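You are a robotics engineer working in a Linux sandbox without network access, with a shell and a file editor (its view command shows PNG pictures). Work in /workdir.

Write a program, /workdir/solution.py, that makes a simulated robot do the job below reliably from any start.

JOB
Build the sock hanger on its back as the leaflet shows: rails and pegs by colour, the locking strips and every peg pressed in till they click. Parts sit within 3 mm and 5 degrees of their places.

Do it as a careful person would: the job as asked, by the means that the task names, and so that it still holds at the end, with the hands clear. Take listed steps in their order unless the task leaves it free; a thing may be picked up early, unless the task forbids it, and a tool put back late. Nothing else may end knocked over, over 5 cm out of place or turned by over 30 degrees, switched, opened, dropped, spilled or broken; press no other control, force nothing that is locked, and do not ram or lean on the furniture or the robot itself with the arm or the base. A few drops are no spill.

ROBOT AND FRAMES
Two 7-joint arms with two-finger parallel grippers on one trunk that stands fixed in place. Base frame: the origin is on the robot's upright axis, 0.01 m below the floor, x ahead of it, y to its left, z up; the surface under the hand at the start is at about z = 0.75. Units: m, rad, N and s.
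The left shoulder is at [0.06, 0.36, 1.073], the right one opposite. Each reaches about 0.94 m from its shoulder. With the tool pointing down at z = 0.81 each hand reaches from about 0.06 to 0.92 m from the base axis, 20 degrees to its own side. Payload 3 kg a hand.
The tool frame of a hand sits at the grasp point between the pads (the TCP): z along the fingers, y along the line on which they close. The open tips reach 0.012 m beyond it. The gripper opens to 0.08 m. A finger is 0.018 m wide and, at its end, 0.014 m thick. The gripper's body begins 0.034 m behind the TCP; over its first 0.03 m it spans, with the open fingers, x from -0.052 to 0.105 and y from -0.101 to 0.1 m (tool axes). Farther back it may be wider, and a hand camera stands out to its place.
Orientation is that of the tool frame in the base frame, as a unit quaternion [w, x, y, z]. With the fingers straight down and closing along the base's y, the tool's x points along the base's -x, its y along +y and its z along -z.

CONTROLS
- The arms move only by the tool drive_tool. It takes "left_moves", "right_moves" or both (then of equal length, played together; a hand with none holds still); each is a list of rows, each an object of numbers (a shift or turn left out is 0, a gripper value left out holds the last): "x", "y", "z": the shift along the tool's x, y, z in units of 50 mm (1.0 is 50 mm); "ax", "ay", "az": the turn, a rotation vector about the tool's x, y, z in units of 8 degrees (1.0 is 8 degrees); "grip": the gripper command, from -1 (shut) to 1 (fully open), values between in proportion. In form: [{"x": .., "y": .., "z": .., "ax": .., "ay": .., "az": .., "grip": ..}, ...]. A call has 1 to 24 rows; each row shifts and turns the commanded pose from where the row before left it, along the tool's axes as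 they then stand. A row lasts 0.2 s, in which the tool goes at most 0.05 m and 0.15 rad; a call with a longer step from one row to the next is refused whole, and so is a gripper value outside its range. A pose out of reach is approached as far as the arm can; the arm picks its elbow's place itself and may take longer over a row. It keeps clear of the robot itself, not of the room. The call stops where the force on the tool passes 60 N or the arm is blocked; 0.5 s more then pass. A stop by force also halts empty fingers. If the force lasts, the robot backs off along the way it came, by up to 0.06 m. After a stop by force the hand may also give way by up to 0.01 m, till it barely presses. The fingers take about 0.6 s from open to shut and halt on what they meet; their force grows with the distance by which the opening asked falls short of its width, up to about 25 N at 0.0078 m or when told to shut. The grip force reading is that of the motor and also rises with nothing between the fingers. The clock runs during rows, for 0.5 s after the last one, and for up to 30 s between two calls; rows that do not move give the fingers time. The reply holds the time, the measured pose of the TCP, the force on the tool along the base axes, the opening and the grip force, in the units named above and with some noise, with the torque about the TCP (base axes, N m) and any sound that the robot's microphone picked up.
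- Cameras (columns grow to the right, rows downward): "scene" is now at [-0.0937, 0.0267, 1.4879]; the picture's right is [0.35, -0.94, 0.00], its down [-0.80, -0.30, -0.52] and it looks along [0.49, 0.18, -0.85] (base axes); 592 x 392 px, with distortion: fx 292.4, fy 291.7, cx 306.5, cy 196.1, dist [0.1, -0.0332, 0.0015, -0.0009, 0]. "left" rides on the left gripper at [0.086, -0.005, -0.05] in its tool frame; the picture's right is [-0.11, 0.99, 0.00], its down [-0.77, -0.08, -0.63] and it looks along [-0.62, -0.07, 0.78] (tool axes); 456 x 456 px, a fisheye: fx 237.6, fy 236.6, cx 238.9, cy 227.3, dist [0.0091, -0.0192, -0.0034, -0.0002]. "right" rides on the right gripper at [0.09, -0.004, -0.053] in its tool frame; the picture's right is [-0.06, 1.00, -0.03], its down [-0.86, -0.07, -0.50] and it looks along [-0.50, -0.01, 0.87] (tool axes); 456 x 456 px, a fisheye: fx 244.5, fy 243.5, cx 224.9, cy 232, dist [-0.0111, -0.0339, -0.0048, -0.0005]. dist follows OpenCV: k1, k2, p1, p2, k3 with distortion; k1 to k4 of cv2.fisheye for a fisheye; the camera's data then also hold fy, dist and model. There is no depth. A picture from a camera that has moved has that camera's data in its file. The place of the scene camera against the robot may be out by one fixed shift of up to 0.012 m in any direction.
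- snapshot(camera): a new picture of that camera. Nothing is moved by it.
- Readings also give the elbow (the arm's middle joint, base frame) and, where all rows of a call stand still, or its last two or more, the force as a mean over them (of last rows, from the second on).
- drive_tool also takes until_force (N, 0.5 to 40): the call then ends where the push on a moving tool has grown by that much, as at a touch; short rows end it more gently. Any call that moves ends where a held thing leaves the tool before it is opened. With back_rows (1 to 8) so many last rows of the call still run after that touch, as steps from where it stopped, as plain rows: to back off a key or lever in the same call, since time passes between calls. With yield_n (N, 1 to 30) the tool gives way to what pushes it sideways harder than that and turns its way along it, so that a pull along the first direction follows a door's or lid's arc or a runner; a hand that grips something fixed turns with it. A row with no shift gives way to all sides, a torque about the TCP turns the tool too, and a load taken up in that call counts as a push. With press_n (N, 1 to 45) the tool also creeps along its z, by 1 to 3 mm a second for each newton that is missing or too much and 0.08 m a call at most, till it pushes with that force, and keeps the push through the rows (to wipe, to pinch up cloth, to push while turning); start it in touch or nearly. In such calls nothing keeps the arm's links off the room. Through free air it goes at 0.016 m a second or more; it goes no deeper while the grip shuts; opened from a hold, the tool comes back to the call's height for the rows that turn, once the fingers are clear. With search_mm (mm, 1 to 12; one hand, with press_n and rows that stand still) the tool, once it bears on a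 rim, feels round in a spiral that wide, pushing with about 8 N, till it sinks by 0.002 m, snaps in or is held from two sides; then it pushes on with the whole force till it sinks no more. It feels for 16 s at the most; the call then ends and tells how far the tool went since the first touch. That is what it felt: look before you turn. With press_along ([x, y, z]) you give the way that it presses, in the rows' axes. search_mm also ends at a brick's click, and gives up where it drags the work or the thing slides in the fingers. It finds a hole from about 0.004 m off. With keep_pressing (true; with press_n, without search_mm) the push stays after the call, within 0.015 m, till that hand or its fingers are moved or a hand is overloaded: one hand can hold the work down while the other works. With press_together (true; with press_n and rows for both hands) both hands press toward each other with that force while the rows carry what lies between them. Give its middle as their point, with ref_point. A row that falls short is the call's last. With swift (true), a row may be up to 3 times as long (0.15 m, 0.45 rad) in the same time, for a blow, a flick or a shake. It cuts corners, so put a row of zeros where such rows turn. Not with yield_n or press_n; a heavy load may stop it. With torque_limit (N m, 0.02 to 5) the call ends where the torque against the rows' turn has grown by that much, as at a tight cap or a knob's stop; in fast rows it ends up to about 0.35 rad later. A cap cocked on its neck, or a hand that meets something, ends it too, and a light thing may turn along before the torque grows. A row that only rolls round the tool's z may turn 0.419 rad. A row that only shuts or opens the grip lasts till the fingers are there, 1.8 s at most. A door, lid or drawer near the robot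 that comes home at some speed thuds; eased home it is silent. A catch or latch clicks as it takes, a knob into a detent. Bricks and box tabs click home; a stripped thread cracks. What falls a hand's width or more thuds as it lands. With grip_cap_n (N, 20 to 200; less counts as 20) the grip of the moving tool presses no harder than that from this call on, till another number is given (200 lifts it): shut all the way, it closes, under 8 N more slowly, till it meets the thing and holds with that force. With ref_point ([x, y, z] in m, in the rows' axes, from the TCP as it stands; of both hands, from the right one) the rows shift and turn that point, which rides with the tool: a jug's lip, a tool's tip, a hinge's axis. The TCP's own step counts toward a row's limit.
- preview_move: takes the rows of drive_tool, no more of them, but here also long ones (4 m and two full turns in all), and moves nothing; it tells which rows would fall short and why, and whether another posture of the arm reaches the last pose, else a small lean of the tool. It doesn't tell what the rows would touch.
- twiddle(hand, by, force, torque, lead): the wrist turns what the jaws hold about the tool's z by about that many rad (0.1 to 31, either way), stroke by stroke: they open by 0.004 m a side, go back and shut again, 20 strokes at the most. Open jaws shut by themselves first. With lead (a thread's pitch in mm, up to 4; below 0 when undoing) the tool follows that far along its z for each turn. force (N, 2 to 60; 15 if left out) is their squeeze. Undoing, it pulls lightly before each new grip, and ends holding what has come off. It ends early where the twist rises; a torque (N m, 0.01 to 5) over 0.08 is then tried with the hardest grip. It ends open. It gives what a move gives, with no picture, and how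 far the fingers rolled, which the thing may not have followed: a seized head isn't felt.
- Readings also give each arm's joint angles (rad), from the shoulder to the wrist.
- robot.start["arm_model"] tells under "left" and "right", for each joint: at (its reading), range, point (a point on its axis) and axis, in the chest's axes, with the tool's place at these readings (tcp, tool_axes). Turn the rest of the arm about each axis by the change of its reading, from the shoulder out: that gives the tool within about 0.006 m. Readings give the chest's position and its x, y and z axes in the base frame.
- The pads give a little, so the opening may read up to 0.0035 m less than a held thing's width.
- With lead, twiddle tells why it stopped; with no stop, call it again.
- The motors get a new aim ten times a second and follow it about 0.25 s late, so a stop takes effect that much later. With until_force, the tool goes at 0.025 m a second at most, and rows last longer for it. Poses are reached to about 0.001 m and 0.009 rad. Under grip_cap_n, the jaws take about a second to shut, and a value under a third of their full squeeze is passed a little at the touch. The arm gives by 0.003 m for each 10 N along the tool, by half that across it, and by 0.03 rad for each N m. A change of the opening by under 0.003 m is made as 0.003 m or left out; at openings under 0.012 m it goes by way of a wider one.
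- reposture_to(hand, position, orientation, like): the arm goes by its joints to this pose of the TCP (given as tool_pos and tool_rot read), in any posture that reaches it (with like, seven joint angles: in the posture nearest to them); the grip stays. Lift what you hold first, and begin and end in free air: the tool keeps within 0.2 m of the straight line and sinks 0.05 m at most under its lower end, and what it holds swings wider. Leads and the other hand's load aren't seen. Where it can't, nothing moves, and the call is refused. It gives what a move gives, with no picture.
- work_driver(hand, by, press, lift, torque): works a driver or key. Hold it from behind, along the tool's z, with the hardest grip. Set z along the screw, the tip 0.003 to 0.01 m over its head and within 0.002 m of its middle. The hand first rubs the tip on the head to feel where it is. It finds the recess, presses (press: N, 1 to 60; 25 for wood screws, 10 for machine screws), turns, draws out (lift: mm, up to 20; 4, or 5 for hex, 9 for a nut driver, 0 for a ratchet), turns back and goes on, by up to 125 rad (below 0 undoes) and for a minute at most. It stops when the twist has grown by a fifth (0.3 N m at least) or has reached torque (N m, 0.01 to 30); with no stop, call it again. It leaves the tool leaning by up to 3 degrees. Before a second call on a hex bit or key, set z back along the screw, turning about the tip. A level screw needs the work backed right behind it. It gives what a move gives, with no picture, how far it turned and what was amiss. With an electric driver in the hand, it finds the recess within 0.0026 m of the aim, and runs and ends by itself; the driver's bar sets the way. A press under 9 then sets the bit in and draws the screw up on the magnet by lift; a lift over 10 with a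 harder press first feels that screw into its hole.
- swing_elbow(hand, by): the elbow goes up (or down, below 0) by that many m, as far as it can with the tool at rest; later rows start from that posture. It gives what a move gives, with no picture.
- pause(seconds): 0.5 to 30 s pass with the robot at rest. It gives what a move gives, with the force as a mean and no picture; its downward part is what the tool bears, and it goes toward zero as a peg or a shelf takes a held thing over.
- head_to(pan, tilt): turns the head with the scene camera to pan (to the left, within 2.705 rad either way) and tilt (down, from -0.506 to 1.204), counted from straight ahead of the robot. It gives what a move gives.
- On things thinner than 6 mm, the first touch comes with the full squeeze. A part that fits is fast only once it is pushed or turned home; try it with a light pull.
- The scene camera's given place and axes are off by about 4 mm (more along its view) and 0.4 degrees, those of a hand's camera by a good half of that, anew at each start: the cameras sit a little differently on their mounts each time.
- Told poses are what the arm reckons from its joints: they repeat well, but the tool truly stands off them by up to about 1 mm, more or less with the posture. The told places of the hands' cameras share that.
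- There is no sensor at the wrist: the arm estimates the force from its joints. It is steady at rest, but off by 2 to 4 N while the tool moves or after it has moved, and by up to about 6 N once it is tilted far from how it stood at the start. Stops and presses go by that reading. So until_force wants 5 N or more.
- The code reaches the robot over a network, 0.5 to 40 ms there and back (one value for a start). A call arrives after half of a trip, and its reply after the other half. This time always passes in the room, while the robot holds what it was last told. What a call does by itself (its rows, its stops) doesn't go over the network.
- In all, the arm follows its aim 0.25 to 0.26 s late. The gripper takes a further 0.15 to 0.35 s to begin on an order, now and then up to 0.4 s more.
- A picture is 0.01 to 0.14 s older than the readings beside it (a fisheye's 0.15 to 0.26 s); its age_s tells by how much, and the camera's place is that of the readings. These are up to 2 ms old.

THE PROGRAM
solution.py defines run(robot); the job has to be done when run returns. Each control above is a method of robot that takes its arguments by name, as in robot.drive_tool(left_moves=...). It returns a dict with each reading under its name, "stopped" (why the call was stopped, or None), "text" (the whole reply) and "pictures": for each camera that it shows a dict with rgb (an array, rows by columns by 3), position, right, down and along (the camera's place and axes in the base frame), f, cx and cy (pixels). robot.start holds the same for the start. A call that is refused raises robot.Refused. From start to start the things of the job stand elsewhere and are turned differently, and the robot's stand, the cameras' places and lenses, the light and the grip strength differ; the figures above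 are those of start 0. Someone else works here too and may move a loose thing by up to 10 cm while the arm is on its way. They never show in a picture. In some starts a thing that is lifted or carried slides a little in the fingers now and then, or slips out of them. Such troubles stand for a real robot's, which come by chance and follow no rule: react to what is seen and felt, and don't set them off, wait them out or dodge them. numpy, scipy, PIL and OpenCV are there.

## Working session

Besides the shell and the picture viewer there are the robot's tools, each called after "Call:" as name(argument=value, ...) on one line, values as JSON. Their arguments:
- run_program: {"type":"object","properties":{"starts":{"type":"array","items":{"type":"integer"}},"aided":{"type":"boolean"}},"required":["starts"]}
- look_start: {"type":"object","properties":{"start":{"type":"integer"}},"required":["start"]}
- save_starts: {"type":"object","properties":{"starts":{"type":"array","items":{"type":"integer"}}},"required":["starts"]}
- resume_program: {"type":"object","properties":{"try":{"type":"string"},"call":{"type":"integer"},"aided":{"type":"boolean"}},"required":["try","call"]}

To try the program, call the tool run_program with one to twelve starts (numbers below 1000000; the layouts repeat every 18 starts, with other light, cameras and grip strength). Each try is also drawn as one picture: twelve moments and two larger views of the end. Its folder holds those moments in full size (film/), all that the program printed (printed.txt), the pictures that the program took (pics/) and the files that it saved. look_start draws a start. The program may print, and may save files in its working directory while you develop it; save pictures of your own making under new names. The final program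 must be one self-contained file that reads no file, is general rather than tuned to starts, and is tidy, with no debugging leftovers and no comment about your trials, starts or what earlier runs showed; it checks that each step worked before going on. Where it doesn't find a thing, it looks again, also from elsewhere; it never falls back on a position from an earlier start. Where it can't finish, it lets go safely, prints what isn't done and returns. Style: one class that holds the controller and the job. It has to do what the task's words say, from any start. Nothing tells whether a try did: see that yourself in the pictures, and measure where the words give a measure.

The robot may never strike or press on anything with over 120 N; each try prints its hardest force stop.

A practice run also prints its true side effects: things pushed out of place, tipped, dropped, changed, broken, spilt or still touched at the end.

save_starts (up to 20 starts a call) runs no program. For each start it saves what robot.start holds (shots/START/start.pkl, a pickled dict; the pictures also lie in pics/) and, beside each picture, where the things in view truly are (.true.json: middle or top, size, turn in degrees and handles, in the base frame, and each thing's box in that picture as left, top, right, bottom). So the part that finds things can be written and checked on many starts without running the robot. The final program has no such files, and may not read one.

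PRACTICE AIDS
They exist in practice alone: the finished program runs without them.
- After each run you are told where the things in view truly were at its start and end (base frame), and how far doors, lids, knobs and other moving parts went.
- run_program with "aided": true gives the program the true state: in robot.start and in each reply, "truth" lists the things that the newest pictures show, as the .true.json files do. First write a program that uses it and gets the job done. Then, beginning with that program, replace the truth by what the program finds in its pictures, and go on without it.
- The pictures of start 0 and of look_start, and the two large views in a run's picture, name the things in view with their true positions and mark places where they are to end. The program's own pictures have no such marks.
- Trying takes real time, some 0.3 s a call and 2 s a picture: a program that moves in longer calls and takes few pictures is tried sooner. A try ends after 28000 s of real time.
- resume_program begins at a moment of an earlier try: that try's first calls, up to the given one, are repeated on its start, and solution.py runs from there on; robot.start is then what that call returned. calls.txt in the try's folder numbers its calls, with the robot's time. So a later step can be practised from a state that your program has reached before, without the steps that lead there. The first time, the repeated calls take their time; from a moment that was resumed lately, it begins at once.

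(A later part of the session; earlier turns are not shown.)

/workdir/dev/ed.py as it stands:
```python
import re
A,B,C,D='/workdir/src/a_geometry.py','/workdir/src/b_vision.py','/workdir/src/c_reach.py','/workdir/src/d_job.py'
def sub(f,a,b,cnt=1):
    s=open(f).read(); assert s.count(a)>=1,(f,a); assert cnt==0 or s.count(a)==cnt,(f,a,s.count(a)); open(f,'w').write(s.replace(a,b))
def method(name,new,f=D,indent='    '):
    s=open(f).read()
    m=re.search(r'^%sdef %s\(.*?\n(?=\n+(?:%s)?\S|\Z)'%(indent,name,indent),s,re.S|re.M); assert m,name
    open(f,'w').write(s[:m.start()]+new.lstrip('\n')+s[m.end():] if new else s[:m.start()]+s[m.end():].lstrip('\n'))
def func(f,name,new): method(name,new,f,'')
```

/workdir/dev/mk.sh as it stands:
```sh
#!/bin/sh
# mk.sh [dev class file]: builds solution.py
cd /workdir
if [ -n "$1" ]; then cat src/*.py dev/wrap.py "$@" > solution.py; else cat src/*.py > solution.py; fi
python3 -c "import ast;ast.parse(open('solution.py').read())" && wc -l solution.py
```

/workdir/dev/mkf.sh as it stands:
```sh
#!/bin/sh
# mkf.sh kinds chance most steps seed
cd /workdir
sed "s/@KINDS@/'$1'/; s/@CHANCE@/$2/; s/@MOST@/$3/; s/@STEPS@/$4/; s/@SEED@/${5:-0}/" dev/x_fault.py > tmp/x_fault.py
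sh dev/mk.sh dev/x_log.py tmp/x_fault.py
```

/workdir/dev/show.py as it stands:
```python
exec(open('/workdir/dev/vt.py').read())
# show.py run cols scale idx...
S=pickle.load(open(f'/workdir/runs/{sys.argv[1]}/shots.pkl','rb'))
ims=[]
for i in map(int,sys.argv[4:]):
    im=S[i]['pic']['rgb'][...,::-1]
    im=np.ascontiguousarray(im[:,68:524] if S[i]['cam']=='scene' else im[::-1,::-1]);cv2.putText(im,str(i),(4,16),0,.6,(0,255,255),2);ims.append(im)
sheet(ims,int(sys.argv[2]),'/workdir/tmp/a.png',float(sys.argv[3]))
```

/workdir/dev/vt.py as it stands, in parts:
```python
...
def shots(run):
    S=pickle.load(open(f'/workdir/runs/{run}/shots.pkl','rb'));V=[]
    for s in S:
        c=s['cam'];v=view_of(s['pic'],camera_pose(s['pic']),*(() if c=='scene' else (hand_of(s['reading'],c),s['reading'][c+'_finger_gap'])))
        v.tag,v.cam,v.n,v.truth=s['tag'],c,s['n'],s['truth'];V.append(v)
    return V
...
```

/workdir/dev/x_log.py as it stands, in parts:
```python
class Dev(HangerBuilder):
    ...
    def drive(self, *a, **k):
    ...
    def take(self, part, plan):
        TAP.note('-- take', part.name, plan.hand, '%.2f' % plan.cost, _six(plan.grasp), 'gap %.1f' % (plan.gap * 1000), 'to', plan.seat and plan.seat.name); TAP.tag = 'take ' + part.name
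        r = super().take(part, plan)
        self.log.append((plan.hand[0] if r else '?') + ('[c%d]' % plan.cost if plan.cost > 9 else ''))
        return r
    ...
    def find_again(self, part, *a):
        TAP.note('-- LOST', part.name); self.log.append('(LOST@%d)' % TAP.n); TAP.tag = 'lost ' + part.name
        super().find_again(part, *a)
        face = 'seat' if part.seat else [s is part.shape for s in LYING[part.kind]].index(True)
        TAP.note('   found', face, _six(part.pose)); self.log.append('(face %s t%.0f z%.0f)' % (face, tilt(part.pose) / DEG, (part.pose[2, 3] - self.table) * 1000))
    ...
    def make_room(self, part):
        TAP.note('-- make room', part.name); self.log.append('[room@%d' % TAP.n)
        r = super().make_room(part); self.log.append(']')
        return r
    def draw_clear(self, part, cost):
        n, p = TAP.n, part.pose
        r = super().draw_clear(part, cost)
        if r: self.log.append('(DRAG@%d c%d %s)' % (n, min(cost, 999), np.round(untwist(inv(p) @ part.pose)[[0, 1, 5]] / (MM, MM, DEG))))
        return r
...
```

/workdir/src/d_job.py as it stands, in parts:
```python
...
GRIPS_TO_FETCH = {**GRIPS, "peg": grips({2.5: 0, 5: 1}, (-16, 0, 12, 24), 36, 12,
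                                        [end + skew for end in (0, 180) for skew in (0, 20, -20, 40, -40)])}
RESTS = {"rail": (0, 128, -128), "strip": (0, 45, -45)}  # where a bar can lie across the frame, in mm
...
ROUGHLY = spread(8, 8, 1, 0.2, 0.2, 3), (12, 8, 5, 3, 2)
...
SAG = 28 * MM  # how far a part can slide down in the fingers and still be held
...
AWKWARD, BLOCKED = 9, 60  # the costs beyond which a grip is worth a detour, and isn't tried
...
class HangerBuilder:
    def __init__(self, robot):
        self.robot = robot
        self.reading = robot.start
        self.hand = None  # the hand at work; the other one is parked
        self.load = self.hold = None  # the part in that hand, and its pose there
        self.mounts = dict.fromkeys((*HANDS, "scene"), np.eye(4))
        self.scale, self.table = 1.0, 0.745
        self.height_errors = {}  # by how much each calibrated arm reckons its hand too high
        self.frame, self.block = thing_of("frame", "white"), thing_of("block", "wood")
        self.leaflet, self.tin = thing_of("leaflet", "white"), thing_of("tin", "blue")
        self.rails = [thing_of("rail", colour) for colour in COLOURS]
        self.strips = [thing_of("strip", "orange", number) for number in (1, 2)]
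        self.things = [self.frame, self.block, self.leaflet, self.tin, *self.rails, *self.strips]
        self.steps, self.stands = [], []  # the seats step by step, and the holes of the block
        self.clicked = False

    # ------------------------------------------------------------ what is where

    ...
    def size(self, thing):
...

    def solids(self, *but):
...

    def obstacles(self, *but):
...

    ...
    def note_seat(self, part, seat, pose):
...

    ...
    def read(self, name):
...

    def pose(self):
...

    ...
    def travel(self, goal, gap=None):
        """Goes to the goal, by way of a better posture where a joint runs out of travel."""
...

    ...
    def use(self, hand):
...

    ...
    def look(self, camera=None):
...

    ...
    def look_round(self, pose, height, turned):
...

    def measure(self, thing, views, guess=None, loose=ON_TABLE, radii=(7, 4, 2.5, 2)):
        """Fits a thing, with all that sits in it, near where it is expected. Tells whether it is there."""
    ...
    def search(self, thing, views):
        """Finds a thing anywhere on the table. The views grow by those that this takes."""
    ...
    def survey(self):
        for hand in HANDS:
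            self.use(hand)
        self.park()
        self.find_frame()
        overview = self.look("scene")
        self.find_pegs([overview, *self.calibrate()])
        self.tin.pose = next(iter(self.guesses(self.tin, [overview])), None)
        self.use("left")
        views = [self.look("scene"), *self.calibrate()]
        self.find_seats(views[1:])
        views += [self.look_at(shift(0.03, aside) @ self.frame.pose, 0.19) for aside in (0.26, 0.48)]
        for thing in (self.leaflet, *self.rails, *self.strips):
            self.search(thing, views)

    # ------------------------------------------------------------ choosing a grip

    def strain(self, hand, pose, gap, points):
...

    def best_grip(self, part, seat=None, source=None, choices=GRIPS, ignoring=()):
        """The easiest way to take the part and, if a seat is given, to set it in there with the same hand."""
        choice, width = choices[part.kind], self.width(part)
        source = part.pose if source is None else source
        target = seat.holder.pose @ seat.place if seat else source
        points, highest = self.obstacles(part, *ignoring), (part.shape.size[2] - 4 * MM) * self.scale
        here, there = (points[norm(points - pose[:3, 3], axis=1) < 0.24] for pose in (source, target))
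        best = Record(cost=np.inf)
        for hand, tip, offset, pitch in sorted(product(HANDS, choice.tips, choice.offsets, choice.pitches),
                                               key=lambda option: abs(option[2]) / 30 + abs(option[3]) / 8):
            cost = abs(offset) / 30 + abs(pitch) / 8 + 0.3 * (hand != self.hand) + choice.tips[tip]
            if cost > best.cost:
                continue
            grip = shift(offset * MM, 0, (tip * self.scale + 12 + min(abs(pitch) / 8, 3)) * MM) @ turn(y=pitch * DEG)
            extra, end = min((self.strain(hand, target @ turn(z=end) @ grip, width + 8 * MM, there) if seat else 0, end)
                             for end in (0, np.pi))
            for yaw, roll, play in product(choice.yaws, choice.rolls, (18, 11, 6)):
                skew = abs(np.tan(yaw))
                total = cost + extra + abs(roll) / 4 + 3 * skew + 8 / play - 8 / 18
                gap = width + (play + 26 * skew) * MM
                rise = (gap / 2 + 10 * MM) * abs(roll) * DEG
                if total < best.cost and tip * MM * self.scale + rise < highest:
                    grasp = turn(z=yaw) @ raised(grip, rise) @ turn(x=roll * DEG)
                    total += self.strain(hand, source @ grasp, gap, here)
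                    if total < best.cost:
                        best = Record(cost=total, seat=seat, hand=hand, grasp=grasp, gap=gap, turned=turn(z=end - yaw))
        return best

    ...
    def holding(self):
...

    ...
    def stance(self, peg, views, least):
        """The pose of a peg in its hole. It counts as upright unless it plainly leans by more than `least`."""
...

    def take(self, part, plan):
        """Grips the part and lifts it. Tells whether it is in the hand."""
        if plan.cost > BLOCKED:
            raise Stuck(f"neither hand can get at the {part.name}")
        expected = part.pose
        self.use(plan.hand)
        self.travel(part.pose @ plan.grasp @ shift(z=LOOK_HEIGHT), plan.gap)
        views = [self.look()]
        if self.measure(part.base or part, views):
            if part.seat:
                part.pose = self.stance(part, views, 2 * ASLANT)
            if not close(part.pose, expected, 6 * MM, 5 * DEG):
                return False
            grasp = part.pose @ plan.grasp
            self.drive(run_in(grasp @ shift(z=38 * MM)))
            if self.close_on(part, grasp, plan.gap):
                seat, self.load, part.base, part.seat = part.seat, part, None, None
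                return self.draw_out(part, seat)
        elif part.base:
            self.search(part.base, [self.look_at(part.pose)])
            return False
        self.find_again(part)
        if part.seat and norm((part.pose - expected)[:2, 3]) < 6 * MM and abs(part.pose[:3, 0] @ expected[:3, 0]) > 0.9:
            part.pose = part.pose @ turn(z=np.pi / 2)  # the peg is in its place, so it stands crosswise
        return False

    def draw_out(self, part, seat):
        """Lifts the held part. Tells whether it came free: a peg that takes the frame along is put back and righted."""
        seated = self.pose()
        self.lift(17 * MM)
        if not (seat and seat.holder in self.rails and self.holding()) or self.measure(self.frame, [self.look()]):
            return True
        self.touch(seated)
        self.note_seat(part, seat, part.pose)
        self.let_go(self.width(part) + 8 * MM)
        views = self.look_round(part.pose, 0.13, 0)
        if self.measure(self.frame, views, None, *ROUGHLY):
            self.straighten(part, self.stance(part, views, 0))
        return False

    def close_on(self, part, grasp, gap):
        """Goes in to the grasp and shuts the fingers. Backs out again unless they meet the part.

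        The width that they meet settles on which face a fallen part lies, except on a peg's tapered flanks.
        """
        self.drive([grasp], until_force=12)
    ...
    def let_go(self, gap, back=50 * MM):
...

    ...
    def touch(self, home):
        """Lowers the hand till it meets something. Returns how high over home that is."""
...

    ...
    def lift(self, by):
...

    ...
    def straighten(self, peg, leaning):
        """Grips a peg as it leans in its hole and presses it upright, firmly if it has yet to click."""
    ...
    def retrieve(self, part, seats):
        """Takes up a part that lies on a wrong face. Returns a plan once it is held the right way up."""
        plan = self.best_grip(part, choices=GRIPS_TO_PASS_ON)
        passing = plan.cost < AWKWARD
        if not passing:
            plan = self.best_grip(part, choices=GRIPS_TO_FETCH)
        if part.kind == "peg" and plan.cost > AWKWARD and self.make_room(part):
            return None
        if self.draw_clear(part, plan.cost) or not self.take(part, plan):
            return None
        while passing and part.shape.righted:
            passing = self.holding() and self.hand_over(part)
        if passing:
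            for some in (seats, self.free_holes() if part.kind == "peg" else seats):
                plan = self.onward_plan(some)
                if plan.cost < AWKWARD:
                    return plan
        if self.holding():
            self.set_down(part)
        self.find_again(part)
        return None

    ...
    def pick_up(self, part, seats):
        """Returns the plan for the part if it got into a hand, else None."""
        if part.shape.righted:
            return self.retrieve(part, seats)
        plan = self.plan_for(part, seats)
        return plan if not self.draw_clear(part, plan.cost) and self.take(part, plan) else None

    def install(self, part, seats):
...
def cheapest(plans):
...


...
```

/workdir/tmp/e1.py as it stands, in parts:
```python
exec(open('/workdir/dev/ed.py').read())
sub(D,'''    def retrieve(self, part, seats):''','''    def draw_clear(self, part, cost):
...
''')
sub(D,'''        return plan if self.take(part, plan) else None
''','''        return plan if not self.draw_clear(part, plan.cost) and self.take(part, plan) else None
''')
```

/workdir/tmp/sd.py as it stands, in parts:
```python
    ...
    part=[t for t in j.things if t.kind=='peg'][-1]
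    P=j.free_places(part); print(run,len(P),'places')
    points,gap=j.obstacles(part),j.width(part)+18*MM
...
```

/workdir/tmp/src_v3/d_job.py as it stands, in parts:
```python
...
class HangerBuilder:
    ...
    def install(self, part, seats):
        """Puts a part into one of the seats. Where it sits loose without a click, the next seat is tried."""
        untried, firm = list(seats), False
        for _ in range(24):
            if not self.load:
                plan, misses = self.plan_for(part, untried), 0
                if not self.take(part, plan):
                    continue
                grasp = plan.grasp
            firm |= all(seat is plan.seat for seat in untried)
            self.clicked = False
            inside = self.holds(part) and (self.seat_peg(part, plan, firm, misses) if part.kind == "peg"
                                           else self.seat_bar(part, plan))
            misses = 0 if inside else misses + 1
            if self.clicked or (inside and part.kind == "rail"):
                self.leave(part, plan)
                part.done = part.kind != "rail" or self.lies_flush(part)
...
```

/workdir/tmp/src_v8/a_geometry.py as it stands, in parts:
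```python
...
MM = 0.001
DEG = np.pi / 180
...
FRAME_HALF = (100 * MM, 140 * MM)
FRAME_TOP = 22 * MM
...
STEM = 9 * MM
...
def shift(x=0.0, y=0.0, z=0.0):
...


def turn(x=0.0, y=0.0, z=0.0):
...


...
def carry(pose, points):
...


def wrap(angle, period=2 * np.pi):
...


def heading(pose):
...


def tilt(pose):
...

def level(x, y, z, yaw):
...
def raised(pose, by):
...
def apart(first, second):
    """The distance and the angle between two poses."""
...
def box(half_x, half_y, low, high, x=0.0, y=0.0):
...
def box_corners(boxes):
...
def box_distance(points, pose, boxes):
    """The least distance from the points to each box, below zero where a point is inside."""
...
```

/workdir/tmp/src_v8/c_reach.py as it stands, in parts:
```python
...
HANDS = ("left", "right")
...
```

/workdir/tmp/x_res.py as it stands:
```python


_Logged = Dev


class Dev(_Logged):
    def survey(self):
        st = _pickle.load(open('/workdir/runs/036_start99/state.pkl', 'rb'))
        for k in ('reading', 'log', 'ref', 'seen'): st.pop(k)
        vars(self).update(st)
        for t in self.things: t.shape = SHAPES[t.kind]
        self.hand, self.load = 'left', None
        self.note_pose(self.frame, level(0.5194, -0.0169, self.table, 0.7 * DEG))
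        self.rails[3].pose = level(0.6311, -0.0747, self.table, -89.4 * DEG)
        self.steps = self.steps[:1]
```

```bash
cd /workdir && cat > tmp/e2.py <<'EOF'
exec(open('/workdir/dev/ed.py').read())
method('draw_clear','''
    def ways_out(self, part, points):
        """The poses to which a part can be slid without pushing anything."""
        length, width, height = part.shape.size * self.scale
        column = np.array([box(length / 2, width / 2, -height, 0.1)])
        least = min(box_distance(points, part.pose, column)[0], 0) - 0.5 * MM
        for angle in heading(part.pose) + np.arange(0, 360, 45) * DEG:
            for distance in range(5, 81, 5):
                place = shift(np.cos(angle) * distance * MM, np.sin(angle) * distance * MM) @ part.pose
                if box_distance(points, place, column)[0] < least:
                    break
                if distance in (20, 45, 80):
                    yield place

    def draw_clear(self, part, cost):
        """Slides a part, with the shut fingertips on its top, to where a grip costs less. Tells whether it did."""
        points, plans = self.obstacles(part), []
        points = points[norm(points - part.pose[:3, 3], axis=1) < 0.3]
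        tops = [level(0, y * MM, part.shape.size[2] * self.scale + 12 * MM, yaw * DEG)
                for y, yaw in product((0, 4, -4), range(0, 360, 90))]
        for place in self.ways_out(part, points):
            after = self.best_grip(part, source=place, choices=GRIPS_TO_FETCH).cost + 30 * apart(place, part.pose)[0]
            for hand, top in product(HANDS, tops):
                strain = max(self.strain(hand, pose @ top, 0.0, points) for pose in (part.pose, place))
                plans.append(Record(cost=after + strain + 200 * abs(top[1, 3]) + 0.3 * (hand != self.hand),
                                    hand=hand, top=top, place=place))
        plan = cheapest(plans)
        if plan.cost > min(cost, BLOCKED) - AWKWARD / 3:
            return False
        self.use(plan.hand)
        self.travel(raised(part.pose @ plan.top, SAG), 0.0)
        self.touch(part.pose @ plan.top)
        self.drive([plan.place @ inv(part.pose) @ self.pose()], stride=4 * MM, press_n=8)
        self.lift(SAG)
        part.pose = plan.place
        self.find_again(part)
        return True

    def ease(self, part):
        """Makes a part on the table easier to get at, if it is hemmed in. Tells whether anything was moved."""
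        cost = self.best_grip(part, choices=GRIPS_TO_FETCH).cost
        if cost > AWKWARD and part.kind == "peg" and self.make_room(part):
            return True
        flat = part.pose[2, 3] < self.table + 3 * MM and tilt(part.pose) < 10 * DEG
        return cost > AWKWARD / 2 and flat and self.draw_clear(part, cost)
''')
sub(D,'''        if part.kind == "peg" and plan.cost > AWKWARD and self.make_room(part):
            return None
        if self.draw_clear(part, plan.cost) or not self.take(part, plan):
            return None
''','''        if not self.take(part, plan):
            return None
''')
sub(D,'''        return plan if not self.draw_clear(part, plan.cost) and self.take(part, plan) else None
''','''        return plan if self.take(part, plan) else None
''')
sub(D,'''        if part.shape.righted:
            return self.retrieve(part, seats)
''','''        if not part.seat and self.ease(part):
            return None
        if part.shape.righted:
            return self.retrieve(part, seats)
''')
EOF
python3 tmp/e2.py; grep -h "^-- take" runs/03[3-6]_*/trace.txt | grep -v peg | awk '{for(i=1;i<=NF;i++) if($i=="left"||$i=="right"){print int($(i+1)); break}}' | sort -n | uniq -c | tr '\n' ';'; sh dev/mk.sh dev/x_log.py tmp/x_res.py
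```

```text
     59 0;     32 1;      9 2;      6 3;      4 4;      1 7;      1 15;      1 19;      1 20;      2 21;      6 22;      4 23;      4 24;      6 25;      4 26;      1 27;1827 solution.py
```

Call:
resume_program(try="036_start99", call=118, aided=true)

```text
start 99: the program ran to its end; ended at 372 s after 34 calls; force stops 0; side effects: none; picture: runs/038_start99/film.png
truly, at the start (base frame, m): hanger frame middle [0.519, -0.018, 0.761], turned -90.0 degrees; blue rail middle [0.484, 0.348, 0.755], turned 116.0 degrees; yellow rail middle [0.63, 0.428, 0.755], turned 93.0 degrees; green rail middle [0.546, 0.185, 0.755], turned 97.0 degrees; pink rail middle [0.674, -0.019, 0.755], turned -180.0 degrees; blue swivel peg middle [0.683, -0.347, 0.789], turned -14.0 degrees; blue swivel peg middle [0.51, -0.314, 0.789], turned -152.0 degrees; blue swivel peg middle [0.607, -0.418, 0.789], turned 17.0 degrees; yellow swivel peg middle [0.645, -0.382, 0.789], turned -132.0 degrees; yellow swivel peg middle [0.581, -0.313, 0.789], turned -94.0 degrees; yellow swivel peg middle [0.548, -0.279, 0.789], turned 22.0 degrees; green swivel peg middle [0.543, -0.349, 0.789], turned -110.0 degrees; green swivel peg middle [0.575, -0.383, 0.789], turned -26.0 degrees; green swivel peg middle [0.651, -0.312, 0.789], turned -51.0 degrees; pink swivel peg middle [0.586, -0.243, 0.789], turned -146.0 degrees; pink swivel peg middle [0.619, -0.278, 0.789], turned -44.0 degrees
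truly, at the end (base frame, m): hanger frame middle [0.521, -0.018, 0.761], turned -89.0 degrees; blue rail middle [0.519, 0.084, 0.762], turned 91.0 degrees; yellow rail middle [0.52, 0.016, 0.762], turned 91.0 degrees; green rail middle [0.521, -0.052, 0.762], turned 91.0 degrees; pink rail middle [0.522, -0.12, 0.762], turned -89.0 degrees; blue swivel peg middle [0.683, -0.347, 0.789], turned -14.0 degrees; blue swivel peg middle [0.51, -0.314, 0.789], turned -152.0 degrees; blue swivel peg middle [0.607, -0.418, 0.789], turned 17.0 degrees; yellow swivel peg middle [0.645, -0.382, 0.789], turned -132.0 degrees; yellow swivel peg middle [0.581, -0.313, 0.789], turned -94.0 degrees; yellow swivel peg middle [0.548, -0.279, 0.789], turned 22.0 degrees; green swivel peg middle [0.543, -0.349, 0.789], turned -110.0 degrees; green swivel peg middle [0.575, -0.383, 0.789], turned -26.0 degrees; green swivel peg middle [0.651, -0.312, 0.789], turned -51.0 degrees; pink swivel peg middle [0.586, -0.243, 0.789], turned -146.0 degrees; pink swivel peg middle [0.619, -0.278, 0.789], turned -44.0 degrees
The sock hanger is built.
s0.949 G38  bR yR gR pRw(LOST@4)(face 0 t0 z0)(DRAG@0 c17 [ 1. 21.  1.])l. tilts
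```

```bash
cd /workdir && cp -r src tmp/src_v9 && sh dev/mkf.sh "peg" 0.5 4 6 3
```

```text
1851 solution.py
```

Call:
run_program(starts=[160,161,162,163], aided=true)

```text
start 160: the program ran to its end; ended at 1465 s after 718 calls; force stops 0; side effects: none; picture: runs/039_start160/film.png
truly, at the start (base frame, m): hanger frame middle [0.484, 0.161, 0.762], turned -81.0 degrees; blue rail middle [0.484, 0.542, 0.755], turned -79.0 degrees; yellow rail middle [0.468, 0.372, 0.755], turned -104.0 degrees; green rail middle [0.42, 0.454, 0.755], turned -93.0 degrees; pink rail middle [0.458, 0.685, 0.755], turned -151.0 degrees; blue swivel peg middle [0.573, -0.063, 0.792], turned 113.0 degrees; blue swivel peg middle [0.466, -0.107, 0.792], turned -100.0 degrees; blue swivel peg middle [0.525, -0.252, 0.792], turned 26.0 degrees; yellow swivel peg middle [0.612, -0.16, 0.792], turned -133.0 degrees; yellow swivel peg middle [0.486, -0.155, 0.792], turned 94.0 degrees; yellow swivel peg middle [0.519, -0.085, 0.792], turned -46.0 degrees; green swivel peg middle [0.539, -0.133, 0.792], turned 32.0 degrees; green swivel peg middle [0.578, -0.23, 0.792], turned -140.0 degrees; green swivel peg middle [0.505, -0.203, 0.792], turned -30.0 degrees; pink swivel peg middle [0.631, -0.208, 0.792], turned -70.0 degrees; pink swivel peg middle [0.559, -0.182, 0.792], turned -24.0 degrees
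truly, at the end (base frame, m): hanger frame middle [0.455, 0.158, 0.762], turned -59.0 degrees; blue rail middle [0.397, 0.255, 0.763], turned -59.0 degrees; yellow rail middle [0.436, 0.19, 0.763], turned -59.0 degrees; green rail middle [0.473, 0.126, 0.763], turned -59.0 degrees; pink rail middle [0.511, 0.06, 0.763], turned 121.0 degrees; blue swivel peg middle [0.35, 0.227, 0.798], turned 121.0 degrees; blue swivel peg middle [0.397, 0.255, 0.798], turned -60.0 degrees; blue swivel peg middle [0.443, 0.282, 0.799], turned 120.0 degrees; yellow swivel peg middle [0.389, 0.163, 0.799], turned -59.0 degrees; yellow swivel peg middle [0.436, 0.19, 0.799], turned -60.0 degrees; yellow swivel peg middle [0.483, 0.218, 0.798], turned 121.0 degrees; green swivel peg middle [0.427, 0.098, 0.798], turned -60.0 degrees; green swivel peg middle [0.473, 0.126, 0.798], turned 120.0 degrees; green swivel peg middle [0.52, 0.153, 0.799], turned -61.0 degrees; pink swivel peg middle [0.558, 0.088, 0.798], turned -59.0 degrees; pink swivel peg middle [0.512, 0.061, 0.799], turned 121.0 degrees
The sock hanger is built.
s1.043 G26  yRl. gRl. bRl. pRl. oSl! oSl! bPl.! bPls-2! bPl! | yPl{slid@232 -0 3 t1}! yPl! yPl<DROP@263>(LOST@263)(face 1 t20 z15)r(down@280)(LOST@284)(face 1 t0 z-0)rHs3! | gPl<DROP@336>(LOST@336)(face 1 t2 z6)r(down@360)(LOST@364)(face 1 t0 z-0)rH(search white frame@394){slid@412 1 2 t0}.! gPr.! gPr<DROP@465>(LOST@465)(face 1 t16 z10)r(down@478)(LOST@482)(face 1 t0 z0)rHs4^11.0@516f-1.4s3! | pPl^-6.4@573f7.1.l.! pPr<DROP@636>(LOST@636)(face 1 t0 z22)r(down@649)(LOST@653)(face 1 t0 z0)rHs3! pPl{slid@703 3 1 t0}! | tilts

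start 161: the program ran to its end; ended at 1786 s after 784 calls; force stops 0; side effects: none; picture: runs/039_start161/film.png
truly, at the start (base frame, m): hanger frame middle [0.508, -0.003, 0.756], turned -93.0 degrees; blue rail middle [0.368, 0.108, 0.749], turned -10.0 degrees; yellow rail middle [0.512, 0.476, 0.749], turned -138.0 degrees; green rail middle [0.578, 0.204, 0.749], turned -75.0 degrees; pink rail middle [0.659, -0.034, 0.749], turned 5.0 degrees; blue swivel peg middle [0.449, -0.295, 0.785], turned -104.0 degrees; blue swivel peg middle [0.43, -0.249, 0.785], turned -14.0 degrees; blue swivel peg middle [0.481, -0.228, 0.785], turned -113.0 degrees; yellow swivel peg middle [0.5, -0.274, 0.785], turned -47.0 degrees; yellow swivel peg middle [0.55, -0.253, 0.785], turned 2.0 degrees; yellow swivel peg middle [0.469, -0.341, 0.785], turned -153.0 degrees; green swivel peg middle [0.519, -0.32, 0.785], turned 124.0 degrees; green swivel peg middle [0.531, -0.207, 0.785], turned -101.0 degrees; green swivel peg middle [0.57, -0.299, 0.785], turned 43.0 degrees; pink swivel peg middle [0.589, -0.345, 0.785], turned -105.0 degrees; pink swivel peg middle [0.488, -0.387, 0.785], turned -114.0 degrees
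truly, at the end (base frame, m): hanger frame middle [0.509, -0.02, 0.756], turned -93.0 degrees; blue rail middle [0.514, 0.088, 0.757], turned 87.0 degrees; yellow rail middle [0.512, 0.016, 0.757], turned -93.0 degrees; green rail middle [0.507, -0.056, 0.757], turned -93.0 degrees; pink rail middle [0.503, -0.128, 0.757], turned 87.0 degrees; blue swivel peg middle [0.566, 0.085, 0.79], turned 87.0 degrees; blue swivel peg middle [0.514, 0.088, 0.79], turned 87.0 degrees; blue swivel peg middle [0.463, 0.091, 0.79], turned 88.0 degrees; yellow swivel peg middle [0.46, 0.019, 0.79], turned -93.0 degrees; yellow swivel peg middle [0.512, 0.016, 0.791], turned 88.0 degrees; yellow swivel peg middle [0.563, 0.013, 0.791], turned -92.0 degrees; green swivel peg middle [0.455, -0.053, 0.79], turned 88.0 degrees; green swivel peg middle [0.507, -0.056, 0.79], turned -92.0 degrees; green swivel peg middle [0.558, -0.058, 0.79], turned 87.0 degrees; pink swivel peg middle [0.555, -0.131, 0.79], turned -94.0 degrees; pink swivel peg middle [0.503, -0.128, 0.79], turned -94.0 degrees
The sock hanger is built.
s0.992 G37  yRl. gRl<OUT@76>(LOST@76)(face 0 t9 z15){kick@89 z1 t10}l. bRl(h 0 -2 p-0){slid@110 -1 -2 t0}ww. pRl. oSl! oSl! bPl<DROP@175>(LOST@175)(face 0 t0 z-0)l{kick@207 z4 t4}Hs-6^-4.0@217f4.2s-3..! bPr<DROP@273>(LOST@273)(face 1 t0 z0)[room@280]w(LOST@287)(face 1 t0 z-0)(DRAG@280 c19 [ -0. -18.  -0.])l(down@300)(LOST@305)(face 1 t0 z1)lHs-3! bPr<DROP@356>(LOST@356)(face 1 t0 z0)r(down@369)(LOST@374)(face 1 t0 z1)rHs-4! |/1.6:2 sh0.44 yPl.! yPr<DROP@464>(LOST@464)(face 1 t19 z13)l(down@481)(LOST@486)(face 1 t0 z1)l<OUT@500>(hand over failed@502)(LOST@502)(face 0 t0 z-2)(LOST@538)(face 0 t0 z-0)?l(down@551)(LOST@555)(face 0 t0 z-0)l{kick@580 z-1 t3}H(search white frame@585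)! yPr! |/2.0:3 gPr.! gPr! gPr! | pPr.! pPr! pPr! | tilts

start 162: the program ran to its end; ended at 1977 s after 890 calls; force stops 0; side effects: none; picture: runs/039_start162/film.png
truly, at the start (base frame, m): hanger frame middle [0.444, 0.271, 0.764], turned -76.0 degrees; blue rail middle [0.283, 0.266, 0.757], turned 6.0 degrees; yellow rail middle [0.416, 0.62, 0.757], turned -85.0 degrees; green rail middle [0.394, 0.782, 0.757], turned 108.0 degrees; pink rail middle [0.311, 0.467, 0.757], turned -82.0 degrees; blue swivel peg middle [0.411, -0.103, 0.795], turned 29.0 degrees; blue swivel peg middle [0.468, -0.09, 0.795], turned 70.0 degrees; blue swivel peg middle [0.514, -0.025, 0.795], turned -180.0 degrees; yellow swivel peg middle [0.537, -0.13, 0.795], turned 77.0 degrees; yellow swivel peg middle [0.388, 0.001, 0.795], turned 52.0 degrees; yellow swivel peg middle [0.445, 0.014, 0.795], turned -91.0 degrees; green swivel peg middle [0.502, 0.027, 0.795], turned 25.0 degrees; green swivel peg middle [0.456, -0.038, 0.795], turned 104.0 degrees; green swivel peg middle [0.525, -0.077, 0.795], turned -5.0 degrees; pink swivel peg middle [0.399, -0.051, 0.795], turned -169.0 degrees; pink swivel peg middle [0.422, -0.155, 0.795], turned 166.0 degrees
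truly, at the end (base frame, m): hanger frame middle [0.449, 0.261, 0.764], turned -79.0 degrees; blue rail middle [0.426, 0.374, 0.765], turned -79.0 degrees; yellow rail middle [0.442, 0.299, 0.765], turned 101.0 degrees; green rail middle [0.457, 0.223, 0.765], turned 101.0 degrees; pink rail middle [0.471, 0.148, 0.765], turned -79.0 degrees; blue swivel peg middle [0.372, 0.364, 0.801], turned -79.0 degrees; blue swivel peg middle [0.426, 0.374, 0.801], turned 101.0 degrees; blue swivel peg middle [0.481, 0.385, 0.801], turned -79.0 degrees; yellow swivel peg middle [0.497, 0.309, 0.801], turned 101.0 degrees; yellow swivel peg middle [0.442, 0.299, 0.801], turned 102.0 degrees; yellow swivel peg middle [0.388, 0.288, 0.801], turned 100.0 degrees; green swivel peg middle [0.511, 0.234, 0.801], turned 101.0 degrees; green swivel peg middle [0.457, 0.223, 0.801], turned -79.0 degrees; green swivel peg middle [0.402, 0.212, 0.802], turned 101.0 degrees; pink swivel peg middle [0.418, 0.138, 0.801], turned -79.0 degrees; pink swivel peg middle [0.471, 0.148, 0.802], turned -80.0 degrees
The sock hanger is built.
s1.067 G35  gRl. yRl<OUT@75>(LOST@75)(face 2 t0 z1)lH(h -1 -2 p0)w. pRl. bRr. oSl! oSl! bPl<DROP@216>(LOST@216)(face 0 t0 z1)(LOST@229)(face 0 t0 z1)?(LOST@242)(face 0 t0 z0)?(LOST@255)(face 0 t0 z0)?(LOST@268)(face 0 t0 z0)?(LOST@281)(face 0 t0 z-0)?r(down@297)(LOST@301)(face 0 t0 z-0)r{kick@328 z-0 t3}Hs-4.s-4.s-4! bPl.s-2! bP{kick@398 z-0 t4}l! |/3.2:4. yPl.! yPl<DROP@466>(LOST@466)(face 1 t26 z11)[room@473]l[c26](down@479)(LOST@484)(face 1 t0 z0)l{kick@512 z-5 t0}Hs6{slid@530 4 19 t1}^-14.6@539f14.5s-4.ls-2! yPl<DROP@594>(LOST@594)(face 1 t14 z9)l(down@607)(LOST@611)(face 1 t0 z1)lH! | gPr<DROP@668>(LOST@668)(face 1 t32 z17)[room@675]r[c10](down@681)(LOST@685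)(face 1 t0 z1)rH.! gP{kick@738 z-16 t0}ls18f-15.6! gPl! | pP{kick@786 z0 t4}l.^9.2@805f-0.1^8.9@822.! pPl! pPl! | tilts 2,

start 163: the program ran to its end; ended at 924 s after 481 calls; force stops 0; side effects: sa frame on the floor; sa blue peg0 on the floor; sa blue peg1 on the floor; sa blue peg2 on the floor; sa yellow peg1 on the floor; sa pink rail on the floor; picture: runs/039_start163/film.png
truly, at the start (base frame, m): hanger frame middle [0.561, 0.07, 0.763], turned -83.0 degrees; blue rail middle [0.7, 0.14, 0.756], turned -1.0 degrees; yellow rail middle [0.43, 0.105, 0.756], turned -176.0 degrees; green rail middle [0.667, 0.524, 0.756], turned -46.0 degrees; pink rail middle [0.57, 0.326, 0.756], turned -98.0 degrees; blue swivel peg middle [0.714, -0.176, 0.791], turned 82.0 degrees; blue swivel peg middle [0.6, -0.147, 0.791], turned -168.0 degrees; blue swivel peg middle [0.539, -0.223, 0.791], turned 63.0 degrees; yellow swivel peg middle [0.57, -0.185, 0.791], turned 65.0 degrees; yellow swivel peg middle [0.672, -0.143, 0.791], turned 117.0 degrees; yellow swivel peg middle [0.683, -0.214, 0.791], turned 147.0 degrees; green swivel peg middle [0.642, -0.181, 0.791], turned 86.0 degrees; green swivel peg middle [0.611, -0.219, 0.791], turned 176.0 degrees; green swivel peg middle [0.623, -0.29, 0.791], turned -58.0 degrees; pink swivel peg middle [0.63, -0.11, 0.791], turned -147.0 degrees; pink swivel peg middle [0.653, -0.252, 0.791], turned -165.0 degrees
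truly, at the end (base frame, m): yellow swivel peg middle [0.423, 0.305, 0.759], turned -88.0 degrees; yellow swivel peg middle [0.684, -0.214, 0.791], turned 147.0 degrees; green swivel peg middle [0.642, -0.181, 0.791], turned 86.0 degrees; green swivel peg middle [0.612, -0.219, 0.791], turned 176.0 degrees; green swivel peg middle [0.623, -0.29, 0.791], turned -57.0 degrees; pink swivel peg middle [0.63, -0.109, 0.791], turned -147.0 degrees; pink swivel peg middle [0.654, -0.252, 0.791], turned -165.0 degrees; pink swivel peg middle [0.582, -0.257, 0.791], turned 44.0 degrees
Stopped: the white frame is nowhere to be seen. Not put in: yellow peg, yellow peg, green peg, green peg, green peg, pink peg, pink peg, pink peg.
s0.966 G34  gRl. yR(LOST@69)(face 0 t0 z1)?l. bRl. pRl{slid@129 1 3 t4}w. oSl.P! oSl.P! bP{kick@204 z-12 t0}ls14f-12.2.l{slid@229 3 -27 t1}s25f-26.3s-5^8.9@243f0.1s-4^8.8@260s-4^9.0@270s-4^8.0@280f-0.2s-4^8.7@297s-4! bPr! bPr! | yPr.s3! yPr<DROP@401>(LOST@401)(face 1 t12 z5)(LOST@414)(face 1 t11 z4)?r(down@427)(LOST@431)<thud, thud@432>(face 1 t0 z0)rH(search white frame@461)(down@474) tilts 163,163,160,163,163,164,159,159,93,153,
```

```bash
cd /workdir && python3 dev/tr.py 039_start163 420 16 | grep -v "^ fit yellow peg"; python3 - <<'EOF'
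import pickle
S=pickle.load(open('/workdir/runs/039_start163/shots.pkl','rb'))
print([(i,s['n'],s['cam']) for i,s in enumerate(S) if 400<s['n']<442])
EOF
```

```text
420 snapshot right #88 lost yellow peg 2
 fit white frame 11 v 3 at [561.9 66.9 749.6] 8.1 d [-0.11 -0.09 0.38 -0.1 -0.03 0.01] sup 0.76 share 0.86 n 2793
421 snapshot scene #89 lost yellow peg 2
 found 1 [586.32 2.1 753.67 -13.25 2.83 -127.02]
-- take yellow peg 2 right 3.64 [0. 0. 17.57 -1.48 8.37 -159.8] gap 40.2 to None
422 r 18 593.1 6.8 820.9 y 72.9 L3.6 5.7 F [0.6 0.5 -1.1] g39.5 0.0 
423 snapshot right #90 take yellow peg 2
424 r 2 591.6 6.8 807.8 y 73.3 L3.4 5.6 F [0.0 1.3 -0.8] g39.5 0.1 
425 r 1 uf12 588.7 3.2 770.3 y 73.3 L3.4 5.6 F [-0.2 1.3 -0.7] g39.5 0.2 
426 r 1 {'grip_cap_n': 36} 589.8 2.8 770.7 y 73.3 L3.1 5.5 F [2.0 0.2 1.2] g18.2 32.4 
427 r 3 589.1 3.5 786.7 y 73.3 L3.3 5.7 F [0.2 0.9 -4.8] g18.2 31.4 
-- set down yellow peg 2
428 r 17 398.8 150.2 796.8 y 148.5 L-0.1 -2.8 F [-0.3 1.9 -3.1] g18.2 31.0 
429 r 2 uf7 399.1 150.3 770.4 y 148.6 L0.4 -2.5 F [-1.9 1.4 -1.6] g17.9 32.2 STOP 
430 r 1 399.1 150.5 770.1 y 148.7 L-0.1 -2.1 F [-0.6 2.1 0.7] g37.6 0.2 
431 r 5 399.6 148.6 818.9 y 148.7 L0.0 -2.1 F [-2.2 1.1 -2.8] g37.6 0.1 
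-- LOST yellow peg 2
432 r 12 395.9 160.8 880.8 y 108.6 L0.1 10.3 F [-0.3 1.5 -0.7] g80.2 0.1 {'heard': 'thud thud'}
433 snapshot right #91 lost yellow peg 2
434 r 14 403.6 158.7 878.5 y 56.5 L0.0 -0.2 F [-0.5 -0.6 -1.5] g80.2 0.1 
435 snapshot right #92 lost yellow peg 2
[(81, 403, 'right'), (82, 405, 'right'), (83, 407, 'right'), (84, 408, 'scene'), (85, 410, 'right'), (86, 416, 'right'), (87, 418, 'right'), (88, 420, 'right'), (89, 421, 'scene'), (90, 423, 'right'), (91, 433, 'right'), (92, 435, 'right'), (93, 437, 'right'), (94, 438, 'scene'), (95, 440, 'right')]
```

```bash
cd /workdir && python3 dev/show.py 039_start163 3 0.9 87 89 90 91 92 94; python3 - <<'EOF'
import pickle
S=pickle.load(open('/workdir/runs/039_start163/shots.pkl','rb'))
for i in (90,91):
    print([(t['name'],t['centre'],t['tilt']) for t in S[i]['truth'] if 'frame' in t['name'] or t['tilt']>20 and 'yellow s' in t['name']])
EOF
```

```text
[('hanger frame', [0.562, 0.068, 0.763], 0), ('yellow swivel peg', [0.587, 0.003, 0.76], 82)]
[('hanger frame', [0.034, 0.382, 0.065], 163), ('yellow swivel peg', [0.397, 0.159, 0.756], 91), ('yellow swivel peg', [0.076, 0.358, 0.043], 153)]
```

View /workdir/tmp/a.png

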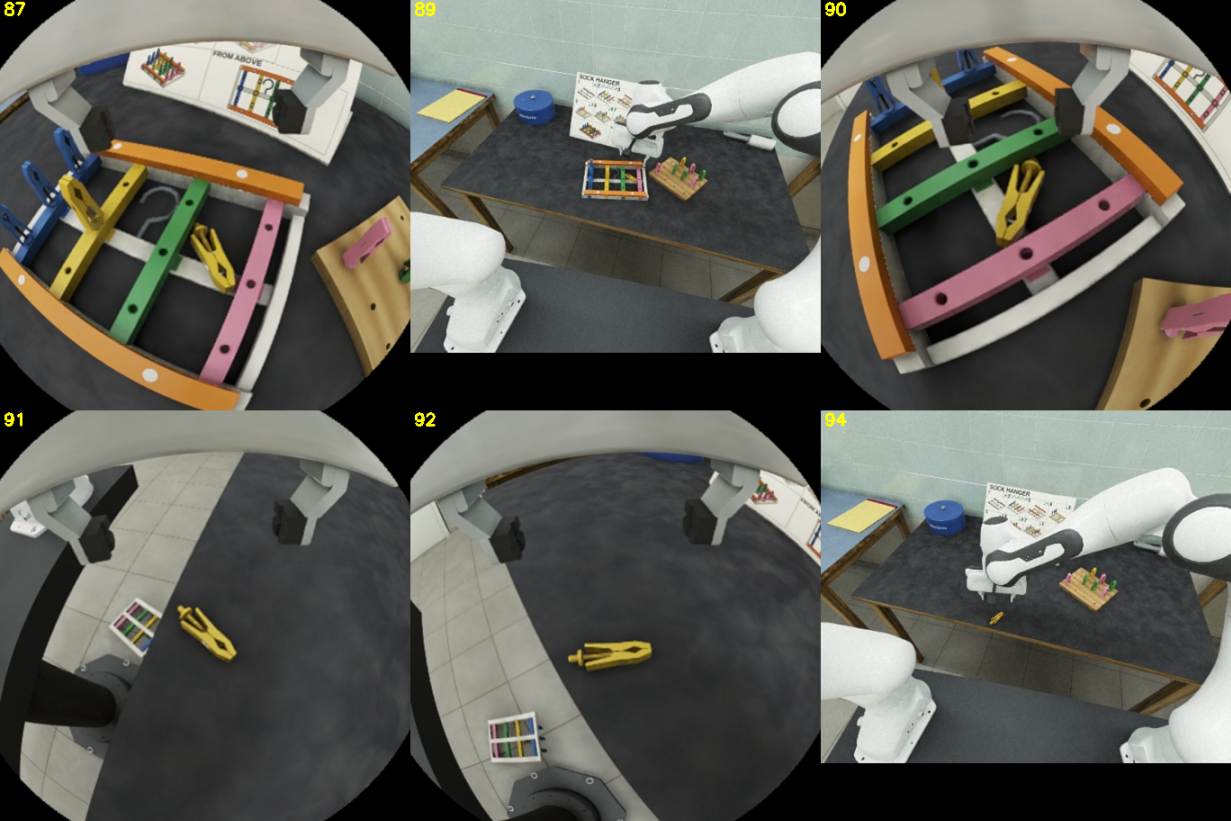

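```bash
cd /workdir && python3 dev/tr.py 039_start160 350 16 | grep -v "^ fit green peg"; python3 - <<'EOF'
import pickle
for run,a,b in (('039_start160',336,400),('039_start161',460,590)):
    S=pickle.load(open(f'/workdir/runs/{run}/shots.pkl','rb')); last=None
    for i,s in enumerate(S):
        if a<s['n']<b:
            f=[(t['centre'],t['yaw'] if 'yaw' in t else t.get('turn')) for t in s['truth'] or [] if 'frame' in t['name']]
            if f and f!=last: print(run,i,s['n'],s['tag'],f); last=f
EOF
```

```text
350 snapshot scene #83 lost green peg 5
 found 1 [489.84 81.08 754.32 0.01 2.78 -140.65]
-- take green peg 5 right 3.20 [0. 0. 14.61 -0. -0. -140.] gap 54.1 to None
351 l 24 251.0 776.0 1043.7 y 65.3 L0.2 0.0 F [0.7 0.4 0.6] g80.2 0.2 J [-0.7 -0.3 -0.4 2.4 -0.1 1.0 0.1] 
352 l 2 251.0 775.9 1043.9 y 65.3 L0.2 0.0 F [0.7 0.4 0.6] g80.2 0.0 J [-0.7 -0.3 -0.4 2.4 -0.1 1.0 0.1] 
353 repos l 0 254.6 776.7 1043.2 y 64.9 L-0.0 0.2 F [-0.7 -0.2 -0.5] g80.2 0.1 J [0.0 -0.5 -1.1 2.4 -0.5 1.1 0.4] 
354 r 24 490.8 78.5 857.2 y 79.4 L1.0 -1.6 F [1.7 -0.9 0.5] g54.0 0.1 
355 r 4 490.6 78.5 818.1 y 79.4 L1.2 -1.8 F [0.4 -1.4 1.2] g54.0 0.1 
356 snapshot right #84 take green peg 5
357 r 2 491.2 80.8 805.8 y 78.6 L1.0 -1.9 F [-0.2 0.1 0.3] g54.0 0.0 
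358 r 1 uf12 490.2 81.9 768.3 y 78.6 L1.0 -1.9 F [1.1 -0.7 1.9] g54.0 0.1 
359 r 1 {'grip_cap_n': 36} 490.2 82.2 768.8 y 78.3 L0.9 -1.8 F [1.2 -0.8 3.9] g23.6 24.1 
360 r 3 490.5 82.0 785.6 y 78.3 L1.4 -1.7 F [1.0 0.1 -0.2] g18.6 26.2 
-- set down green peg 5
361 r 17 380.4 -47.8 791.5 y 147.5 L-0.1 0.1 F [2.0 1.2 2.0] g18.6 25.5 
362 r 2 uf7 381.0 -48.1 764.0 y 147.5 L-0.1 0.1 F [1.2 -0.8 0.0] g18.6 25.0 STOP 
363 r 1 380.8 -48.1 764.2 y 147.0 L-0.1 0.1 F [1.4 -0.1 0.1] g39.5 0.1 
364 r 5 381.2 -47.5 814.6 y 147.1 L0.2 -0.2 F [1.7 -1.3 0.4] g39.5 0.0 
-- LOST green peg 5
365 r 13 379.4 -38.8 878.6 y 96.3 L-0.1 10.2 F [0.8 -0.7 1.1] g79.8 0.0 
039_start160 76 338 lost green peg 5 [([0.48, 0.159, 0.762], -80.0)]
039_start160 85 366 lost green peg 5 [([0.46, 0.159, 0.762], -58.0)]
039_start161 101 466 lost yellow peg 2 [([0.511, -0.003, 0.756], -92.0)]
039_start161 128 540 lost yellow peg 2 [([0.511, -0.004, 0.756], -92.0)]
039_start161 133 557 lost yellow peg 2 [([0.512, -0.019, 0.756], -92.0)]
```

```bash
cd /workdir && cat tmp/bg.py; cat tmp/sd.py; cat > tmp/e3.py <<'EOF'
exec(open('/workdir/dev/ed.py').read())
sub(D,'''    def best_grip(self, part''','''    def jostles(self, part, start, end, points):
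        """Whether moving the part between these poses would push it against one of the points, or under it."""
        column = part.shape.boxes * self.scale * (1, 1, 0) + np.array(box(0, 0, 4 * MM, 0.1))
        before, after = (box_distance(points, pose, column).min() for pose in (start, end))
        return after < min(before, 3 * MM) - 0.5 * MM

    def best_grip(self, part''')
sub(D,'''        choice, width = choices[part.kind], self.width(part)
''','''        choice, boxes = choices[part.kind], part.shape.boxes * self.scale
''')
sub(D,'''        best = Record(cost=np.inf)
        for hand, tip''','''        yaws = [yaw for yaw in choice.yaws if not self.jostles(part, source, source @ turn(z=wrap(yaw, np.pi)), here)]
        best = Record(cost=np.inf)
        for hand, tip''')
sub(D,'''            grip = shift(offset * MM, 0, (tip''','''            width = max(2 * high[1] for low, high in boxes if low[0] - 9 * MM < offset * MM < high[0] + 9 * MM)
            grip = shift(offset * MM, 0, (tip''')
sub(D,'product(choice.yaws, choice.rolls','product(yaws, choice.rolls')
method('ways_out','''
    def ways_out(self, part, points):
        """The poses to which a part can be slid without pushing anything."""
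        for angle in heading(part.pose) + np.arange(0, 360, 45) * DEG:
            for distance in range(5, 81, 5):
                place = shift(np.cos(angle) * distance * MM, np.sin(angle) * distance * MM) @ part.pose
                if self.jostles(part, part.pose, place, points) or self.inland(part, place) < -20 * MM:
                    break
                if distance in (5, 10, 20, 45, 80):
                    yield place
''')
method('free_places','''
    def inland(self, part, pose):
        """How far the part lies within the piece of table that the kit took up at first."""
        corners = carry(pose, box_corners(part.shape.boxes) * self.scale)[:, :2]
        return min(cv2.pointPolygonTest(self.ground, corner.tolist(), True) for corner in corners)

    def free_places(self, part):
        """Where the part can lie: on the table or across the frame."""
        places = [self.frame.pose @ level(x * MM, y * MM, 0, yaw * DEG)
                  for x, y, yaw in product(range(-150, 151, 50), range(-450, 451, 30), range(0, 360, 45))]
        if part.kind != "peg":
            places += [self.frame.pose @ level(0, 0, FRAME_TOP * self.scale, yaw + np.pi / 2 * (part.kind == "strip"))
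                       @ shift(y=y * MM * self.scale) for y, yaw in product(RESTS[part.kind], (0, np.pi))]
        points, half = self.obstacles(part), part.shape.size.max() * self.scale / 2
        needed = np.array([box(half + 15 * MM, 22 * MM, 2 * MM, 0.3)])
        return [place for place in places if box_distance(points, place, needed)[0] > 0
                and (place[2, 3] > self.table + 5 * MM or self.inland(part, place) > 25 * MM)]
''')
sub(D,'''        for thing in (self.leaflet, *self.rails, *self.strips):
            self.search(thing, views)
''','''        for thing in (self.leaflet, *self.rails, *self.strips):
            self.search(thing, views)
        corners = np.concatenate([carry(pose, box_corners(boxes)) for pose, boxes in self.solids(self.tin)])
        self.ground = cv2.convexHull(np.float32(corners[:, :2]))
''')
sub(D,'''        self.clicked = False

    # ---''','''        self.ground = None  # an outline within which there surely is table
        self.clicked = False

    # ---''')
method('draw_out','''
    def draw_out(self, part, seat):
        """Lifts the held part. Tells whether it came free: one that takes the frame along is put back."""
        resting, (x, y, z) = self.pose(), carry(inv(self.frame.pose), part.pose[:3, 3]) / self.scale
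        within = part.kind == "peg" and abs(x) < FRAME_HALF[0] and abs(y) < FRAME_HALF[1] and z < FRAME_TOP + STEM
        self.lift(17 * MM)
        if not (within and self.holding()) or self.measure(self.frame, [self.look()]):
            return True
        self.touch(resting)
        self.note_seat(part, seat, part.pose)
        self.let_go(self.width(part) + 4 * MM)
        if not seat:
            self.find_again(part)
            return False
        views = self.look_round(part.pose, 0.13, 0)
        if self.measure(self.frame, views, None, *ROUGHLY):
            self.straighten(part, self.stance(part, views, 0))
        return False
''')
EOF
python3 tmp/e3.py
```

```text
__name__='x'
exec(open('/workdir/tmp/lf2.py').read())
for f in sorted(glob.glob('/workdir/tmp/lost/*%s*.pkl'%sys.argv[1])):
    c=f.replace('lost/','lostfit_')
    j,part,vs,T=case(f)
    try: k,pose=pickle.load(open(c,'rb'))
    except Exception:
        r=max(j.lying_fits(part,vs,.5),key=lambda r:(merit(r)-min(tilt(r.pose),.1)));k,pose=[s is r.shape for s in LYING['peg']].index(True),r.pose;pickle.dump((k,pose),open(c,'wb'))
    part.shape,part.pose,part.seat=LYING['peg'][k],pose,None
    out=[]
    for ign in ((),[p for p in j.things if p.seat and not p.done]):
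        t0=time.time();p=j.best_grip(part,choices=GRIPS_TO_FETCH,ignoring=ign)
        out.append('%.1f %s yaw%.0f %s gap %.0f %.0fs'%(p.cost,np.round(p.grasp[:3,3]*1e3),heading(p.grasp)/DEG,np.round(six(turn(z=-heading(p.grasp))@p.grasp)[3:5]),p.gap*1e3,time.time()-t0))
    print(f[-9:-4],'pass %.1f'%j.best_grip(part,choices=GRIPS_TO_PASS_ON).cost,*out,sep=' | ',flush=True)
exec(open('/workdir/dev/vt.py').read())
for run in sys.argv[1:]:
    j=HangerBuilder.__new__(HangerBuilder);j.__dict__.update(pickle.load(open(f'/workdir/runs/{run}/state.pkl','rb')))
    for t in j.things: t.shape=SHAPES[t.kind]
    part=[t for t in j.things if t.kind=='peg'][-1]
    P=j.free_places(part); print(run,len(P),'places')
    points,gap=j.obstacles(part),j.width(part)+18*MM
    for hand in HANDS:
      for yaw in (0,np.pi):
        hold=inv(level(0,0,46*MM,yaw)); o=[]
        for ang in (35,-35,25,-25):
            c=[]
            for place in P:
                home=place@shift(-30*MM*np.sign(ang))@turn(y=ang*DEG)@inv(hold);near=points[norm(points-place[:3,3],axis=1)<.24]
                c.append(j.strain(hand,home,gap,near))
            o.append('%d: %.1f'%(ang,min(c,default=99)))
        print(' ',hand,int(yaw/DEG),*o,sep='  ')
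```

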